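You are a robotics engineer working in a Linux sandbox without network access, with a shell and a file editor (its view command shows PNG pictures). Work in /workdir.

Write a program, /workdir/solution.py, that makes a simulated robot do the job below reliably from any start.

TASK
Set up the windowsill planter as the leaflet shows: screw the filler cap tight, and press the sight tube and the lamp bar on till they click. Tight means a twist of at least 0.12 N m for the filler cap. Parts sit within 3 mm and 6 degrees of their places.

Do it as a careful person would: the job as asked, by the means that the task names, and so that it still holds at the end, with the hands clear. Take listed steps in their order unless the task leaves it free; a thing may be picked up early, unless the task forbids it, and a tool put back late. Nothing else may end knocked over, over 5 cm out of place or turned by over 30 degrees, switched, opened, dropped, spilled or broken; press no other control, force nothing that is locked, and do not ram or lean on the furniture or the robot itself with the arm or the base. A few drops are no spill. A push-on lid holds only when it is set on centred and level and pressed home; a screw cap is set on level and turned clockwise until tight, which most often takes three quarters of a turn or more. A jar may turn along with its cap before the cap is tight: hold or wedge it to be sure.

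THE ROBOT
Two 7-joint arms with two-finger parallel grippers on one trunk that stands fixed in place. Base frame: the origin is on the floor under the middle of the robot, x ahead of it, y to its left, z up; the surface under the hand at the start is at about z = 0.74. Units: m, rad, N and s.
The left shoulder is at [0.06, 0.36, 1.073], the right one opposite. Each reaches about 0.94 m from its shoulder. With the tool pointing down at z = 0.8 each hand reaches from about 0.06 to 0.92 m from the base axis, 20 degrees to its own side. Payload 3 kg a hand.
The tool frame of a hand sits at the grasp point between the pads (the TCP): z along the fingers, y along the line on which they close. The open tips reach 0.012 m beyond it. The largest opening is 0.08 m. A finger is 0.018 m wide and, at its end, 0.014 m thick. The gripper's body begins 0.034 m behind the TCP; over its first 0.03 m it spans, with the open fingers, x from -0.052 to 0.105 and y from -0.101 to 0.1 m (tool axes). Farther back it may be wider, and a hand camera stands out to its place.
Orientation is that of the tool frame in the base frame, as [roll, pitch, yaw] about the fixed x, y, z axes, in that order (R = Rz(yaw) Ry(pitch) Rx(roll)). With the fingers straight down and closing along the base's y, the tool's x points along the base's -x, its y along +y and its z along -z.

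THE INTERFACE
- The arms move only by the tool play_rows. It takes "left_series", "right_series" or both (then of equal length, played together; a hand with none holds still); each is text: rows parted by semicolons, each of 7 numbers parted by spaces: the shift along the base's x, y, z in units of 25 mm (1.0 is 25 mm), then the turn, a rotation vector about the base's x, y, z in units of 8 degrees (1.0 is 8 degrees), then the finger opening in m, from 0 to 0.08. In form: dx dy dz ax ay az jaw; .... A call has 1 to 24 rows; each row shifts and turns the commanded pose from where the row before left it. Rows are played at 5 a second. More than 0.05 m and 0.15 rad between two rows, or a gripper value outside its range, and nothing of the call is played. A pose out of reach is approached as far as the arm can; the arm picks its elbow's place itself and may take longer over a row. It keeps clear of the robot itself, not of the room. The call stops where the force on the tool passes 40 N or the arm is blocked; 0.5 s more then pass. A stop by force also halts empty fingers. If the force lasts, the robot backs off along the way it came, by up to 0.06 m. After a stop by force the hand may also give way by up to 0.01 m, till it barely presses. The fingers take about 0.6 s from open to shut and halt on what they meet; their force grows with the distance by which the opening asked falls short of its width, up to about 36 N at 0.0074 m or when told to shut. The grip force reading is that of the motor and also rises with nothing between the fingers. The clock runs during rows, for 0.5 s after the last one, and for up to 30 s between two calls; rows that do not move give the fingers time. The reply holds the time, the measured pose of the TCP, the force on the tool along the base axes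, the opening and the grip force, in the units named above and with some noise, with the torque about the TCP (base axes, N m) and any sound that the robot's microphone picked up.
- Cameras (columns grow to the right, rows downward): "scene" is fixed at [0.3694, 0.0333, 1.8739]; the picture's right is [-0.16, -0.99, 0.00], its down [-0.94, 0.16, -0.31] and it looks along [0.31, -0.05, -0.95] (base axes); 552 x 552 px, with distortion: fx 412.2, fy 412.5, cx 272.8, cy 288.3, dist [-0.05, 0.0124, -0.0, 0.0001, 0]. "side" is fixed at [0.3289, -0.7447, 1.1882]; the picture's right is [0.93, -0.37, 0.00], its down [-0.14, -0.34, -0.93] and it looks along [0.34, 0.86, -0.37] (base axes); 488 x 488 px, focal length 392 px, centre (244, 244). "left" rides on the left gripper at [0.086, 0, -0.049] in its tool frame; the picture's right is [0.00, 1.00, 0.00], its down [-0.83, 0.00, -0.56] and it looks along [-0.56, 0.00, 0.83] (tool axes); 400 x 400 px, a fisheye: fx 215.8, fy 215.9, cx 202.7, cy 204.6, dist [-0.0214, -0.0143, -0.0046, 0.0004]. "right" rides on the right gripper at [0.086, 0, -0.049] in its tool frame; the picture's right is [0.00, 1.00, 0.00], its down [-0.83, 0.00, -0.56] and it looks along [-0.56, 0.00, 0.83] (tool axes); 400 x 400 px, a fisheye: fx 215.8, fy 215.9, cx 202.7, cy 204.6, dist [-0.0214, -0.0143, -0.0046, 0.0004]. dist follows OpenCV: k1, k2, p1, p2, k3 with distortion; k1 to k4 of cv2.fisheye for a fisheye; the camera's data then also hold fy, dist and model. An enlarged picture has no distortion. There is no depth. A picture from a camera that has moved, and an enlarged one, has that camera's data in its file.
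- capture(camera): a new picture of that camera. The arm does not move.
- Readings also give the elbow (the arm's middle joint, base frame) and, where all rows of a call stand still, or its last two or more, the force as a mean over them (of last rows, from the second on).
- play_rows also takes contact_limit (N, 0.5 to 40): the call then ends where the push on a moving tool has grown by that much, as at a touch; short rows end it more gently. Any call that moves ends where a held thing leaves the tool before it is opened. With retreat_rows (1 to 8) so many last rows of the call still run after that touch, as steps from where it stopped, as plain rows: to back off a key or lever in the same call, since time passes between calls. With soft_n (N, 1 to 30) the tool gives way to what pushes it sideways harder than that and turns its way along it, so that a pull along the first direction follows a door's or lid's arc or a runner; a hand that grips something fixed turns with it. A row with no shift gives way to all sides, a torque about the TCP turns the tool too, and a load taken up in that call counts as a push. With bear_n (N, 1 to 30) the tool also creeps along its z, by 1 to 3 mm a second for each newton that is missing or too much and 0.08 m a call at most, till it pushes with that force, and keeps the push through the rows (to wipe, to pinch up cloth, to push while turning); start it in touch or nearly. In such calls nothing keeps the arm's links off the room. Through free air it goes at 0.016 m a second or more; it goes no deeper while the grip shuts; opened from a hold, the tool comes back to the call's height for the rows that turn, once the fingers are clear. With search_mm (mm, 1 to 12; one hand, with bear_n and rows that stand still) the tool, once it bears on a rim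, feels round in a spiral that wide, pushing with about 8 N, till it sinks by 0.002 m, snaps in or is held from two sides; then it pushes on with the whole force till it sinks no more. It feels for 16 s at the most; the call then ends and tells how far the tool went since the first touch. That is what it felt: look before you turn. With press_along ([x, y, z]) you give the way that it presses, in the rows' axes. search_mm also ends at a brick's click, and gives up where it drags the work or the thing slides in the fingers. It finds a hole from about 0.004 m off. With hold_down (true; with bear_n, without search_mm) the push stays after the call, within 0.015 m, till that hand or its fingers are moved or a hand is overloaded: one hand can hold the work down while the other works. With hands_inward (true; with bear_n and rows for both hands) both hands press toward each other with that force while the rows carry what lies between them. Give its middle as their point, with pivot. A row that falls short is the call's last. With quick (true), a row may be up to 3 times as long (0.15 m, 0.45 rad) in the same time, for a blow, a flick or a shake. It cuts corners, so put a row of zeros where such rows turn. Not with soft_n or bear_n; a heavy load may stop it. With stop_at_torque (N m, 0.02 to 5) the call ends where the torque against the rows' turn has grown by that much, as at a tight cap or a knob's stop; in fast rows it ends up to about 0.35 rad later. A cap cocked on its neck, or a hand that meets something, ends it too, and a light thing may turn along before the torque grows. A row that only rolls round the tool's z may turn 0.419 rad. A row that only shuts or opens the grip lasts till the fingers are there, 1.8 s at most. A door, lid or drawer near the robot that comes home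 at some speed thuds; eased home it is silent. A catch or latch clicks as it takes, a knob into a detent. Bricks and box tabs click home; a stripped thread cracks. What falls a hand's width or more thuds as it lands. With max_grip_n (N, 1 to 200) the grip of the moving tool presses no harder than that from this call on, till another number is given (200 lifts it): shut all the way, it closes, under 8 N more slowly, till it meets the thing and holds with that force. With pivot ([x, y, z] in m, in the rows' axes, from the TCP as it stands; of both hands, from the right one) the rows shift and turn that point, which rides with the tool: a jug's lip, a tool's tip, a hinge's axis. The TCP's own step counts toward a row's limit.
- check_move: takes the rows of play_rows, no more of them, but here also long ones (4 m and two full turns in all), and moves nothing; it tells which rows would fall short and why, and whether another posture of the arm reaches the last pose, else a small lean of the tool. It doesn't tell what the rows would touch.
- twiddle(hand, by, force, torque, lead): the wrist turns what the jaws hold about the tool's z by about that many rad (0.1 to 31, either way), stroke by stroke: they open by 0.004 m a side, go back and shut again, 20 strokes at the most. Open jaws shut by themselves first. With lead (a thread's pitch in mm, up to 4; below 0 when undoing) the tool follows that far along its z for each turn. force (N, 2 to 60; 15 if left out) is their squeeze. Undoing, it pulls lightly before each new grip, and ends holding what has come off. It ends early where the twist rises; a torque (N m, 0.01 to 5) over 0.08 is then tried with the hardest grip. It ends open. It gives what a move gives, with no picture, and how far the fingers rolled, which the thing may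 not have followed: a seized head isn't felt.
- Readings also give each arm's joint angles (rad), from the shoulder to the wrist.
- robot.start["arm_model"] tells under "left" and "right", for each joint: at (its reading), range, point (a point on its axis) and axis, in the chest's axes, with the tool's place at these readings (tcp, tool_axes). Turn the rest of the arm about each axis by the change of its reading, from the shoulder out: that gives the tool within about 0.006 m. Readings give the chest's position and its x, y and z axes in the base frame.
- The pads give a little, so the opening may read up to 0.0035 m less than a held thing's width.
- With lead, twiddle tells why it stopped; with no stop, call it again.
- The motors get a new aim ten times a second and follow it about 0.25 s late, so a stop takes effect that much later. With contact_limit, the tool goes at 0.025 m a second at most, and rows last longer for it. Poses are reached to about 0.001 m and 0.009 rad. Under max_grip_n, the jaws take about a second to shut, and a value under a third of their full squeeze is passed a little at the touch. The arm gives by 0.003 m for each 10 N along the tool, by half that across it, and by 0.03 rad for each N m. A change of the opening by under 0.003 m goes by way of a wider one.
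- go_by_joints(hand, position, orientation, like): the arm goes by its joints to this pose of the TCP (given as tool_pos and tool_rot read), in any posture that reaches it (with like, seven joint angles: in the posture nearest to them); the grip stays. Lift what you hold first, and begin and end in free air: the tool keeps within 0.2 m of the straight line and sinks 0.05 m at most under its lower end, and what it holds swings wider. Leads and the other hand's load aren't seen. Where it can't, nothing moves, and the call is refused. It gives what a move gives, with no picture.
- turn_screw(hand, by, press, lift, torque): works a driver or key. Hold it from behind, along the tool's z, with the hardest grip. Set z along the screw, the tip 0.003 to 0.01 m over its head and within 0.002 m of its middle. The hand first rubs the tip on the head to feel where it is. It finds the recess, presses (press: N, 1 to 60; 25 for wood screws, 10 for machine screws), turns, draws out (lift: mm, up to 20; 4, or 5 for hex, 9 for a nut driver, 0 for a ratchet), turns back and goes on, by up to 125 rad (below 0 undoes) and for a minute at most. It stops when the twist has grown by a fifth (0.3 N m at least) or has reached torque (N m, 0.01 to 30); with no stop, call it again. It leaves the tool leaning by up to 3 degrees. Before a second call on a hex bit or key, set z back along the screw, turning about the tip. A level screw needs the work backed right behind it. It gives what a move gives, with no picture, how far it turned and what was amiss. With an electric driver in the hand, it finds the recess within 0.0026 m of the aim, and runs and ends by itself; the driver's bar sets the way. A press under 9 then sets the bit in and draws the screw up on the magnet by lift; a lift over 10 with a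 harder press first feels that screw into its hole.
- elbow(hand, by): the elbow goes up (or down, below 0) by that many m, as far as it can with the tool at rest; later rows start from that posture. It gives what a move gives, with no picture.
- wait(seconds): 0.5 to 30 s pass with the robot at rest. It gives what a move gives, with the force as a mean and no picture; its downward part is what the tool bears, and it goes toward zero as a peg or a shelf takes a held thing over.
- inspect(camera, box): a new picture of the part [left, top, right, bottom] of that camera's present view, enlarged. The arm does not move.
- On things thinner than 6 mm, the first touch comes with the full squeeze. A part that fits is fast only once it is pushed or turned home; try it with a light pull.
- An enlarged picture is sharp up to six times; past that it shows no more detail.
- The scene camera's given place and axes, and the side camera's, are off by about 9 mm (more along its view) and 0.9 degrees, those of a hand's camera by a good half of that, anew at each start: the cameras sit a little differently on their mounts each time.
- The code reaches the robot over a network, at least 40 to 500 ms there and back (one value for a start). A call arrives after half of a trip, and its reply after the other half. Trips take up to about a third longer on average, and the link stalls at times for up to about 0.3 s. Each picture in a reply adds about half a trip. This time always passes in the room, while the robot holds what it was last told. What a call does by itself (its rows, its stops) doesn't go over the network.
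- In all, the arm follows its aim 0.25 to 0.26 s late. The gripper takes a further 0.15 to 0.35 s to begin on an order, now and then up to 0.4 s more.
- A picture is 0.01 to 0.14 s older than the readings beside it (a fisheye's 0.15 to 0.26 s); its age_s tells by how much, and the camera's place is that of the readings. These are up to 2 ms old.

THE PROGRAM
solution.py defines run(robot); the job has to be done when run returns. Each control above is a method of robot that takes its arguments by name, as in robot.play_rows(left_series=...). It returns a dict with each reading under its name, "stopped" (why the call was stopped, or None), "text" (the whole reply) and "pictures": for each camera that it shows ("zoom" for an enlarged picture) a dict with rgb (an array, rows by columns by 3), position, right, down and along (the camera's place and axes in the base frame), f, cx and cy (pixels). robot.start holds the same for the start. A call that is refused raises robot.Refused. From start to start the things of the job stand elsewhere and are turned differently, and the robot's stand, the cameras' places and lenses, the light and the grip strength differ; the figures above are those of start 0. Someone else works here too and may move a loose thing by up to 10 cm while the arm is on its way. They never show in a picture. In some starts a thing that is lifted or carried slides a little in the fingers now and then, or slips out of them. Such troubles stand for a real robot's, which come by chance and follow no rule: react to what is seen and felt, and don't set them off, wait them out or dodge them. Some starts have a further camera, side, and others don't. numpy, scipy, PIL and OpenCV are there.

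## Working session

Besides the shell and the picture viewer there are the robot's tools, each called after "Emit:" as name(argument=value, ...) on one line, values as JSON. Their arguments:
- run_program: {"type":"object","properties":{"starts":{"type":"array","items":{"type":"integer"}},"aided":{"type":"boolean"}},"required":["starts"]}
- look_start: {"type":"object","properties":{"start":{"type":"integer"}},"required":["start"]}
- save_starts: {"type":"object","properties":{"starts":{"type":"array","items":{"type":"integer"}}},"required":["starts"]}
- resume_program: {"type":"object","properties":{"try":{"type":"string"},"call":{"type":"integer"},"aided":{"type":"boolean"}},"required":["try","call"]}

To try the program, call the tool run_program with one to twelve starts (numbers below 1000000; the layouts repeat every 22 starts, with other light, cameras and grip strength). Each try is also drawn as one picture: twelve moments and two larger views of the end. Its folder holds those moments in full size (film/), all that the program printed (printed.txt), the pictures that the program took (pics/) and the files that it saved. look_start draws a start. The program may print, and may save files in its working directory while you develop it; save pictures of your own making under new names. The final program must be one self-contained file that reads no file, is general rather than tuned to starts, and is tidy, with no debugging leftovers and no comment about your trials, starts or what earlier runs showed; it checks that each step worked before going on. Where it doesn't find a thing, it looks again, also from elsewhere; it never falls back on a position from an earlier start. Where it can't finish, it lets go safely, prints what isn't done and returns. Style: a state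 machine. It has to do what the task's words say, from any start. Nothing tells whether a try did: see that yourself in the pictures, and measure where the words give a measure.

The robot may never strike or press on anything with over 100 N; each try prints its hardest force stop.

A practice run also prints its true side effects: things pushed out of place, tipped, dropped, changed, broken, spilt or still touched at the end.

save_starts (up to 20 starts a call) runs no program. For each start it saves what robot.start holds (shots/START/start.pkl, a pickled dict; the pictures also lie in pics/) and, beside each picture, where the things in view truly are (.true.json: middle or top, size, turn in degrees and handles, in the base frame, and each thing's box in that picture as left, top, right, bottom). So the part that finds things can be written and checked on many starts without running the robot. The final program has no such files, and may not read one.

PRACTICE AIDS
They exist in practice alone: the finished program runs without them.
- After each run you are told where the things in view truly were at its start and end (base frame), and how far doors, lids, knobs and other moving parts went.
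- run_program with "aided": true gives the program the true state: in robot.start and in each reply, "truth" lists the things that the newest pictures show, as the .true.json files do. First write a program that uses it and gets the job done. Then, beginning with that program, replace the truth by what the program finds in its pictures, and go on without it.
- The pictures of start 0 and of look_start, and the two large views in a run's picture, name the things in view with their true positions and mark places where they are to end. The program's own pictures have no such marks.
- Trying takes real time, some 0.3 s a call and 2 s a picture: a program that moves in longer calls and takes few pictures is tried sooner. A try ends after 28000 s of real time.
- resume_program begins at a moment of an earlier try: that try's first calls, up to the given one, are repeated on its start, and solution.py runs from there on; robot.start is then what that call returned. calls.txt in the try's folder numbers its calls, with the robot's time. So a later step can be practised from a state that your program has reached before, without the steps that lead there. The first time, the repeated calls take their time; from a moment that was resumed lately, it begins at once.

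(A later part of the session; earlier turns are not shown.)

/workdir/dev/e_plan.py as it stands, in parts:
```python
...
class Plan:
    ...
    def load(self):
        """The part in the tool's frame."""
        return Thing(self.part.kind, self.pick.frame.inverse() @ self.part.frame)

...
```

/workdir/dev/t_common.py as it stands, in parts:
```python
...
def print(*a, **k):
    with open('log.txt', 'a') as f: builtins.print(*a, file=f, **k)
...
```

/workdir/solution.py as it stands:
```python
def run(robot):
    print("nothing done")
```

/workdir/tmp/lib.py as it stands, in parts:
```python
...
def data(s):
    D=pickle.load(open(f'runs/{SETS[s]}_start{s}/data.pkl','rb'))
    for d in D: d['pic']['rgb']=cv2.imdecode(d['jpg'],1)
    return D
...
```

```bash
cd /workdir; cat tmp/tab.py; cat tmp/mont.py; python3 - <<'E'
import pickle,numpy as np
s=pickle.load(open('shots/1/start.pkl','rb'))
print(s['arm_model']['left']['range'],s['arm_model']['right']['range'])
D=pickle.load(open('runs/020_start34/data.pkl','rb'))
print(D[0]['truth'][0])
np.set_printoptions(precision=3,suppress=True)
for d in D:
    if d['tag'] in('cal','wide') and d['hand']=='left': print(d['tag'],d['tool'][0],np.round(np.arctan2(-d['tool'][1][0,1],d['tool'][1][1,1]),2),d['tool'][1][:,2],d['pic'].get('model'))
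print([ (t['name'],t['centre']) for t in D[0]['truth'] if 'tank' in t['name']])
E
```

```text
import json,glob,pickle,numpy as np,collections
def truth(s):
    T={}
    for f in glob.glob(f'shots/{s}/pics/*.true.json'):
        for t in json.load(open(f))['things']:
            T[(t['name'],tuple(t['centre']))]=t
    return list(T.values())
if __name__=='__main__':
  for s in range(22):
    T=truth(s); d=collections.defaultdict(list)
    for t in T: d[t['name']].append(t)
    st=pickle.load(open(f'shots/{s}/start.pkl','rb'))
    print(s,len(T),'L',st['left_tool_pos'],'R',st['right_tool_pos'],'chest',st['chest position'], 'cam',np.round(st['pictures']['scene']['position'],2),st['pictures']['scene']['f'], list(st['pictures']))
    print('   ',' | '.join(f"{n.split()[-1]} "+' '.join(f"({t['centre'][0]:.2f},{t['centre'][1]:.2f}"+(f",{t['yaw']:.0f}" if n in('planter tank','planter deck','lamp post','lamp bar') else '')+(f",z{t['foot_top_z'][0]}" if n in ('planter tank','planter deck') else '')+(f" TILT{t['tilt']}" if t['tilt'] else '')+")" for t in d[n]) for n in sorted(d)))
  S=collections.defaultdict(set)
  for s in range(22):
    for t in truth(s): S[t['name']].add(tuple(t['size']))
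  print(S)
import sys,cv2,numpy as np
def mont(files,out,cols=3,size=None,crop=None):
    ims=[]
    for f in files:
        im=cv2.imread(f) if isinstance(f,str) else f
        if crop: im=im[crop[1]:crop[3],crop[0]:crop[2]]
        if size: im=cv2.resize(im,(size,int(size*im.shape[0]/im.shape[1])),interpolation=cv2.INTER_CUBIC if size>im.shape[1] else cv2.INTER_AREA)
        ims.append(im)
    h=max(i.shape[0] for i in ims); w=max(i.shape[1] for i in ims)
    rows=(len(ims)+cols-1)//cols
    M=np.zeros((rows*h,cols*w,3),np.uint8)
    for k,i in enumerate(ims):
        M[k//cols*h:k//cols*h+i.shape[0],k%cols*w:k%cols*w+i.shape[1]]=i
    cv2.imwrite(out,M)
if __name__=='__main__':
    mont(sys.argv[4:],sys.argv[1],int(sys.argv[2]),int(sys.argv[3]) or None)
[[-2.86234, 2.86234], [-1.72788, 1.72788], [-2.86234, 2.86234], [0.10472, 3.03687], [-2.86234, 2.86234], [-0.57596, 3.12414], [-3.64774, 2.07694]] [[-2.86234, 2.86234], [-1.72788, 1.72788], [-2.86234, 2.86234], [0.10472, 3.03687], [-2.86234, 2.86234], [-0.57596, 3.12414], [-3.64774, 2.07694]]
{'name': 'planter tank', 'centre': [0.707, -0.015, 0.77], 'size': [0.3, 0.141, 0.061], 'yaw': -90.0, 'tilt': 0, 'foot_top_z': [0.74, 0.801]}
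cal [0.613 0.039 1.012] -0.52 [ 0.     0.001 -1.   ] fisheye
cal [ 0.653 -0.112  1.011] 1.05 [-0.004 -0.004 -1.   ] fisheye
cal [0.726 0.095 1.012] -2.1 [ 0.001 -0.001 -1.   ] fisheye
cal [0.455 0.13  1.059] -0.52 [ 0.258 -0.147 -0.955] fisheye
cal [ 0.731 -0.032  1.023] 2.62 [ 0.086 -0.053 -0.995] fisheye
wide [0.61  0.36  0.991] 0.0 [ 0.003  0.002 -1.   ] fisheye
wide [0.423 0.096 0.99 ] -0.63 [-0.001 -0.003 -1.   ] fisheye
wide [0.742 0.113 0.99 ] -0.35 [-0.003 -0.003 -1.   ] fisheye
wide [0.594 0.262 0.99 ] -0.19 [-0.004  0.002 -1.   ] fisheye
wide [0.508 0.169 0.99 ] -0.41 [-0.003  0.001 -1.   ] fisheye
wide [0.374 0.234 0.989] -0.38 [-0.001  0.002 -1.   ] fisheye
[('planter tank', [0.707, -0.015, 0.77])]
```

```bash
cd /workdir; awk '/^def run\(/,0' runs/020_start34/solution.py; echo ------; awk '/^def run\(/,0' runs/017_start8/solution.py; python3 tmp/tab.py | grep -v "^[0-9{]" | cut -c1-330 | head -24
```

```text
def run(robot):
    L, R = arms_of(robot); D = []
    keep = lambda tag, pic, **k: D.append(dict(tag=tag, pic={n: v for n, v in pic.items() if n != 'rgb'}, jpg=cv2.imencode('.png', pic['rgb'])[1], **k))
    for a in (L, R):
        a.go(a.aim.level(max(a.aim.p[2], 1.0)), a.home); say(a)
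    r = robot.capture(camera='scene'); pic = r['pictures']['scene']; T = r['truth']; keep('scene', pic, truth=T)
    A = np.array([pic['right'], pic['down'], pic['along']]).T
    def px(P):
        v = (np.array(P) - pic['position']) @ A; u = v[..., :2] / v[..., 2:]; q = (u * u).sum(-1, keepdims=True); k = pic.get('dist', [0] * 5)
        return u * (1 + k[0] * q + k[1] * q * q) * pic['f'] + (pic['cx'], pic['cy'])
    H, W = pic['rgb'].shape[:2]
    for x in (.47, .87):
        for y in (-.36, .08, .52):
            u = px([(x + i * .21, y + j * .23, .76) for i in (-1, 1) for j in (-1, 1)])
            lo, hi = u.min(0), u.max(0); s = min((hi - lo).max(), W); lo = np.clip((lo + hi - s) / 2, 0, W - s)
            keep('tile', robot.inspect(camera='scene', box=[int(v) for v in (*lo, *(lo + s))])['pictures']['zoom'])
    tank = [t for t in T if t['name'] == 'planter tank'][0]
    def look(a, P, z, heading, lean):
        # camera straight over P when lean = -0.597, else aimed at P
        Rm = tool_axes(heading, lean); al = Rm @ CAMERA_ALONG
        c = vec(*P) + al * (z - P[2]) / al[2]
        return Pose(Frame(c - Rm @ CAMERA_AT, Rm), heading)
    for a in (L, R):
        P = vec(*tank['centre'])
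        for dh, lean, z in ((0, 0, 1.06), (np.pi / 2, 0, 1.06), (-np.pi / 2, 0, 1.06), (0, -.3, 1.08), (-a.side * np.pi, .1, 1.08)):
            g = look(a, P, z, a.bearing(P) + dh, lean)
            while a.posture([g])[0][0] < .01 or g.p[0] > .74: g = g.moved(.02 * unit((a.shoulder - g.p) * (1, 1, 0)))
            a.go(g, rest=3); say(a, 'cal'); r = robot.capture(camera=a.name); keep('cal', r['pictures'][a.name], hand=a.name, tool=(a.pose.p, a.pose.frame.R), width=a.width)
        post = vec(*[t for t in T if t['name'] == 'lamp post'][0]['centre'])
        for t in T:
            P = vec(*t['centre'])
            if (P[1] > .03) != (a is L) or 'tank' in t['name'] or 'tray' in t['name']: continue
            for k, (dh, z) in enumerate(((0, 1.04), (-a.side * np.pi / 2, .94))):
                g = look(a, P, z + (.08 if 'post' in t['name'] else 0), a.bearing(P) + dh, 0)
                while a.posture([g])[0][0] < .01 or g.p[0] > post[0] - .04: g = g.moved(.02 * unit((a.shoulder - g.p) * (1, 1, 0)))
                if norm((g.p - post)[:2]) < .19: g = g.level(max(g.p[2], .99))
                a.go(a.aim.level(max(a.aim.p[2], .99)), g.level(max(g.p[2], .99)), g, rest=3)
                if a.reply['stopped']: say(a, 'STOP')
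                info = dict(hand=a.name, tool=(a.pose.p, a.pose.frame.R), width=a.width, thing=t, k=k)
                if k == 0:
                    r = robot.capture(camera=a.name); keep('wide', r['pictures'][a.name], truth=r['truth'], **info)
                keep('zoom', zoom(a, P, max(t['size']) * .5 + .025), **info)
        a.go(a.aim.level(max(a.aim.p[2], 1.0)), a.home)
    r = robot.capture(camera='scene'); keep('scene', r['pictures']['scene'], truth=r['truth'])
    pickle.dump(D, open('data.pkl', 'wb'))
------
def run(robot):
    L, R = arms_of(robot, (-3.48, 0)); a = L; a.jaw = .05
    total = 0; c = vec(.6388, .0117, 0)
    top = lambda: max(.8086 - total * .0025 / 6.283, .805) + .016
    def settle(goal):
        for i in range(3):
            err = goal.p - a.pose.p
            if norm(err) < .0005: break
            a.go(a.aim.moved(err), speed=.02, rest=1)
    for stroke in range(4):
        a.set_jaw(.045); g = Pose.at(c + top() * UP, 1.0); a.go(g); settle(g); a.set_jaw(0); say(a, 'regrip')
        a.go(a.aim.raised(-.004), speed=.01); say(a, 'press')
        for i in range(3):
            h = a.aim.heading
            rate = .06
            ok = a.play(a.aim.steps_to(Pose.at(a.aim.p - UP * rate * 24 * .0025 / 6.283, h - rate * 23.9), 1, rate), stop_at_torque=.15); total += h - a.aim.heading; say(a, 'turn %.2f' % total)
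            if not ok: break
        if not ok: break
        a.go(a.aim.raised(.004), speed=.01); say(a, 'ease')
    a.play([a.aim] * 3); say(a, 'rest')
    tell(robot, 'cap', 'deck', 'tank')
    for i in range(4):
        a.go(Pose.at(a.aim.p, a.aim.heading - .006)); say(a, 'creep')
    tell(robot, 'cap', 'deck', 'tank')
    a.go(a.aim.raised(-.004), speed=.01); say(a, 'press')
    for i in range(6):
        a.go(Pose.at(a.aim.p, a.aim.heading - .006)); say(a, 'creep')
    tell(robot, 'cap', 'deck', 'tank')
    a.go(a.aim.raised(.008), speed=.01); say(a, 'ease')
    for i in range(4):
        a.go(Pose.at(a.aim.p, a.aim.heading - .01)); say(a, 'creep')
    tell(robot, 'cap', 'deck', 'tank')
    for i in range(6):
        a.go(Pose.at(a.aim.p, a.aim.heading + .01)); say(a, 'back')
    tell(robot, 'cap', 'deck', 'tank')
    a.set_jaw(.05); say(a); over(a, (.5, .2), 0);  tell(robot, 'cap', 'deck', 'tank')
    cap (0.85,0.28) | bar (0.71,-0.25,0) | post (0.84,-0.22,-90) | float (0.51,0.27) | pot (0.50,0.05) (0.60,0.27) (0.85,0.44) | deck (0.72,0.55,0,z0.744) | tank (0.72,0.14,-94,z0.74) | seedling (0.59,0.04) (0.84,0.08) (0.49,-0.20) | dome (0.62,-0.10) (0.73,-0.11) (0.94,-0.18) | tube (0.72,0.45)
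    cap (0.46,0.17) | bar (0.66,-0.25,0) | post (0.79,-0.22,-90) | float (0.48,0.29) | pot (0.68,0.35) (0.77,0.39) (0.79,0.19) | deck (0.67,0.51,0,z0.744) | tank (0.66,0.14,-92,z0.74) | seedling (0.52,-0.01) (0.63,-0.14) (0.81,-0.30) | dome (0.36,-0.03) (0.79,-0.01) (0.45,0.00) | tube (0.52,0.08)
    cap (0.56,0.34) | bar (0.66,-0.30,0) | post (0.79,-0.27,-90) | float (0.51,0.17) | pot (0.41,0.26) (0.63,0.32) (0.78,0.15) | deck (0.67,0.46,0,z0.744) | tank (0.66,0.09,-90,z0.74) | seedling (0.42,-0.09) (0.42,-0.19) (0.81,-0.16) | dome (0.46,-0.25) (0.66,-0.15) (0.79,0.06) | tube (0.51,0.04)
    cap (0.79,0.19) | bar (0.66,-0.35,0) | post (0.79,-0.32,-90) | float (0.51,0.18) | pot (0.59,0.28) (0.81,0.09) (0.73,0.31) | deck (0.65,0.44,3,z0.744) | tank (0.66,0.05,-89,z0.74) | seedling (0.57,-0.18) (0.34,-0.22) (0.49,-0.14) | dome (0.79,0.01) (0.49,-0.03) (0.78,-0.07) | tube (0.46,0.14)
    cap (0.80,0.36) | bar (0.66,-0.25,0) | post (0.79,-0.22,-90) | float (0.77,0.42) | pot (0.56,0.39) (0.67,0.41) (0.76,0.24) | deck (0.67,0.51,0,z0.744) | tank (0.51,0.14,-48,z0.74) | seedling (0.82,-0.18) (0.54,-0.14) (0.74,0.06) | dome (0.44,-0.16) (0.77,0.13) (0.64,-0.13) | tube (0.63,0.36)
    cap (0.67,0.06) | bar (0.65,-0.34,-1) | post (0.78,-0.32,-91) | float (0.68,0.25) | pot (0.58,0.31) (0.67,0.31) (0.78,0.28) | deck (0.67,0.41,0,z0.744) | tank (0.46,0.04,50,z0.74) | seedling (0.44,-0.27) (0.60,-0.26) (0.68,-0.26) | dome (0.75,-0.03) (0.66,-0.19) (0.77,0.11) | tube (0.42,0.26)
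    cap (0.77,0.35) | bar (0.68,-0.32,-4) | post (0.81,-0.30,-94) | float (0.72,0.30) | pot (0.53,0.21) (0.57,0.11) (0.84,0.10) | deck (0.72,0.46,0,z0.744) | tank (0.71,0.09,-90,z0.74) | seedling (0.55,0.03) (0.48,-0.03) (0.86,0.01) | dome (0.84,-0.06) (0.57,-0.15) (0.77,-0.20) | tube (0.82,0.18)
    cap (0.77,0.19) | bar (0.66,-0.30,0) | post (0.79,-0.27,-90) | float (0.64,0.36) | pot (0.54,0.36) (0.73,0.30) (0.81,0.30) | deck (0.67,0.46,0,z0.744) | tank (0.51,0.08,125,z0.74) | seedling (0.79,-0.05) (0.61,-0.39) (0.73,-0.17) | dome (0.59,-0.15) (0.79,0.09) (0.70,0.16) | tube (0.47,0.28)
    cap (0.47,0.29) | bar (0.66,-0.25,0) | post (0.79,-0.22,-90) | float (0.67,0.44) | pot (0.79,0.27) (0.49,0.15) (0.59,0.38) | deck (0.66,0.53,1,z0.744) | tank (0.66,0.14,-90,z0.74) | seedling (0.42,-0.01) (0.53,0.02) (0.85,-0.20) | dome (0.80,0.05) (0.39,-0.15) (0.80,-0.10) | tube (0.80,0.12)
    cap (0.53,0.24) | bar (0.66,-0.30,0) | post (0.79,-0.27,-90) | float (0.42,0.29) | pot (0.54,0.35) (0.46,0.16) (0.79,0.18) | deck (0.64,0.51,0,z0.744) | tank (0.66,0.11,-90,z0.74) | seedling (0.41,-0.06) (0.53,0.14) (0.91,-0.17) | dome (0.55,-0.17) (0.66,-0.15) (0.78,-0.18) | tube (0.50,-0.00)
    cap (0.55,0.31) | bar (0.66,-0.35,0) | post (0.79,-0.32,-90) | float (0.46,0.22) | pot (0.48,0.14) (0.78,0.12) (0.78,0.26) | deck (0.67,0.41,0,z0.744) | tank (0.66,0.04,-90,z0.74) | seedling (0.52,-0.09) (0.81,-0.23) (0.77,-0.01) | dome (0.42,-0.03) (0.44,-0.26) (0.79,-0.11) | tube (0.49,0.06)
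    cap (0.91,0.33) | bar (0.71,-0.30,0) | post (0.84,-0.27,-90) | float (0.81,0.20) | pot (0.44,0.30) (0.56,0.22) (0.77,0.33) | deck (0.72,0.46,0,z0.744) | tank (0.71,0.09,-90,z0.74) | seedling (0.55,-0.07) (0.85,0.10) (0.57,-0.31) | dome (0.81,-0.16) (0.72,-0.19) (0.82,-0.05) | tube (0.57,0.10)
    cap (0.48,0.19) | bar (0.71,-0.40,0) | post (0.84,-0.37,-90) | float (0.57,0.02) | pot (0.51,0.04) (0.84,0.08) (0.69,0.24) | deck (0.72,0.36,0,z0.744) | tank (0.71,-0.01,-90,z0.74) | seedling (0.49,-0.29) (0.44,-0.37) (0.66,-0.31) | dome (0.57,-0.16) (0.54,-0.07) (0.83,-0.14) | tube (0.60,0.13)
    cap (0.80,0.12) | bar (0.66,-0.35,0) | post (0.79,-0.32,-90) | float (0.52,0.07) | pot (0.48,0.17) (0.56,0.28) (0.74,0.31) | deck (0.67,0.41,0,z0.744) | tank (0.66,0.04,-90,z0.74) | seedling (0.52,-0.22) (0.67,-0.18) (0.59,-0.19) | dome (0.43,-0.23) (0.53,-0.10) (0.79,-0.20) | tube (0.78,0.03)
    cap (0.86,0.18) | bar (0.76,-0.35,0) | post (0.89,-0.32,-90) | float (0.56,-0.00) | pot (0.64,0.03) (0.57,0.18) (0.69,0.27) | deck (0.76,0.42,0,z0.744) | tank (0.76,0.04,-90,z0.74) | seedling (0.64,-0.03) (0.58,-0.09) (0.65,-0.10) | dome (0.88,-0.03) (0.50,-0.17) (0.77,-0.23) | tube (0.48,0.20)
    cap (0.69,0.15) | bar (0.66,-0.35,0) | post (0.79,-0.32,-90) | float (0.52,0.15) | pot (0.63,0.27) (0.76,0.16) (0.71,0.29) | deck (0.67,0.41,0,z0.744) | tank (0.65,0.03,-7,z0.74) | seedling (0.38,-0.29) (0.89,-0.34) (0.69,-0.25) | dome (0.46,-0.15) (0.88,-0.23) (0.71,-0.19) | tube (0.43,0.23)
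    cap (0.49,0.09) | bar (0.66,-0.35,0) | post (0.79,-0.32,-90) | float (0.58,0.52) | pot (0.56,0.30) (0.66,0.29) (0.92,0.30) | deck (0.66,0.39,-1,z0.744) | tank (0.66,0.04,-90,z0.74) | seedling (0.41,-0.24) (0.38,-0.15) (0.79,-0.05) | dome (0.79,-0.22) (0.47,-0.02) (0.64,-0.22) | tube (0.79,0.05)
    cap (0.83,0.07) | bar (0.71,-0.35,0) | post (0.84,-0.32,-90) | float (0.86,0.29) | pot (0.49,0.10) (0.57,0.14) (0.81,0.31) | deck (0.72,0.41,0,z0.744) | tank (0.71,0.05,-87,z0.74) | seedling (0.57,-0.36) (0.50,-0.28) (0.85,0.14) | dome (0.60,-0.23) (0.51,-0.05) (0.93,-0.27) | tube (0.69,0.32)
    cap (0.54,0.31) | bar (0.66,-0.30,0) | post (0.79,-0.27,-90) | float (0.88,0.35) | pot (0.52,0.13) (0.45,0.19) (0.79,0.21) | deck (0.64,0.47,-1,z0.744) | tank (0.66,0.09,-90,z0.74) | seedling (0.46,-0.08) (0.78,0.05) (0.52,-0.31) | dome (0.47,0.04) (0.41,-0.22) (0.89,-0.19) | tube (0.51,0.37)
    cap (0.47,0.30) | bar (0.66,-0.20,0) | post (0.79,-0.17,-90) | float (0.53,0.23) | pot (0.37,0.40) (0.78,0.29) (0.78,0.45) | deck (0.67,0.56,0,z0.744) | tank (0.66,0.18,-90,z0.74) | seedling (0.39,-0.08) (0.41,0.00) (0.54,0.04) | dome (0.49,0.12) (0.64,-0.06) (0.89,-0.11) | tube (0.58,0.42)
    cap (0.83,0.39) | bar (0.71,-0.25,0) | post (0.84,-0.22,-90) | float (0.54,0.19) | pot (0.51,0.30) (0.59,0.28) (0.84,0.21) | deck (0.71,0.52,0,z0.744) | tank (0.71,0.14,-90,z0.74) | seedling (0.47,-0.04) (0.84,0.09) (0.83,-0.16) | dome (0.58,0.03) (0.93,-0.26) (0.75,-0.13) | tube (0.83,0.28)
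    cap (0.59,0.21) | bar (0.66,-0.35,0) | post (0.79,-0.32,-90) | float (0.51,0.10) | pot (0.64,0.11) (0.67,0.34) (0.46,0.21) | deck (0.65,0.46,-3,z0.744) | tank (0.64,-0.03,-3,z0.74) | seedling (0.52,-0.31) (0.45,-0.03) (0.66,-0.14) | dome (0.55,-0.20) (0.40,-0.19) (0.89,-0.28) | tube (0.72,0.10)
defaultdict(<class 'set'>, {'planter tank': {(0.3, 0.141, 0.061)}, 'level float': {(0.028, 0.028, 0.08)}, 'planter deck': {(0.3, 0.116, 0.024)}, 'net pot': {(0.047, 0.047, 0.042)}, 'seedling': {(0.031, 0.031, 0.068)}, 'seedling dome': {(0.055, 0.055, 0.064)}, 'lamp post': {(0.016, 0.016, 0.203)}, 'sight tube': {(0.03, 0.03, 0.05
```

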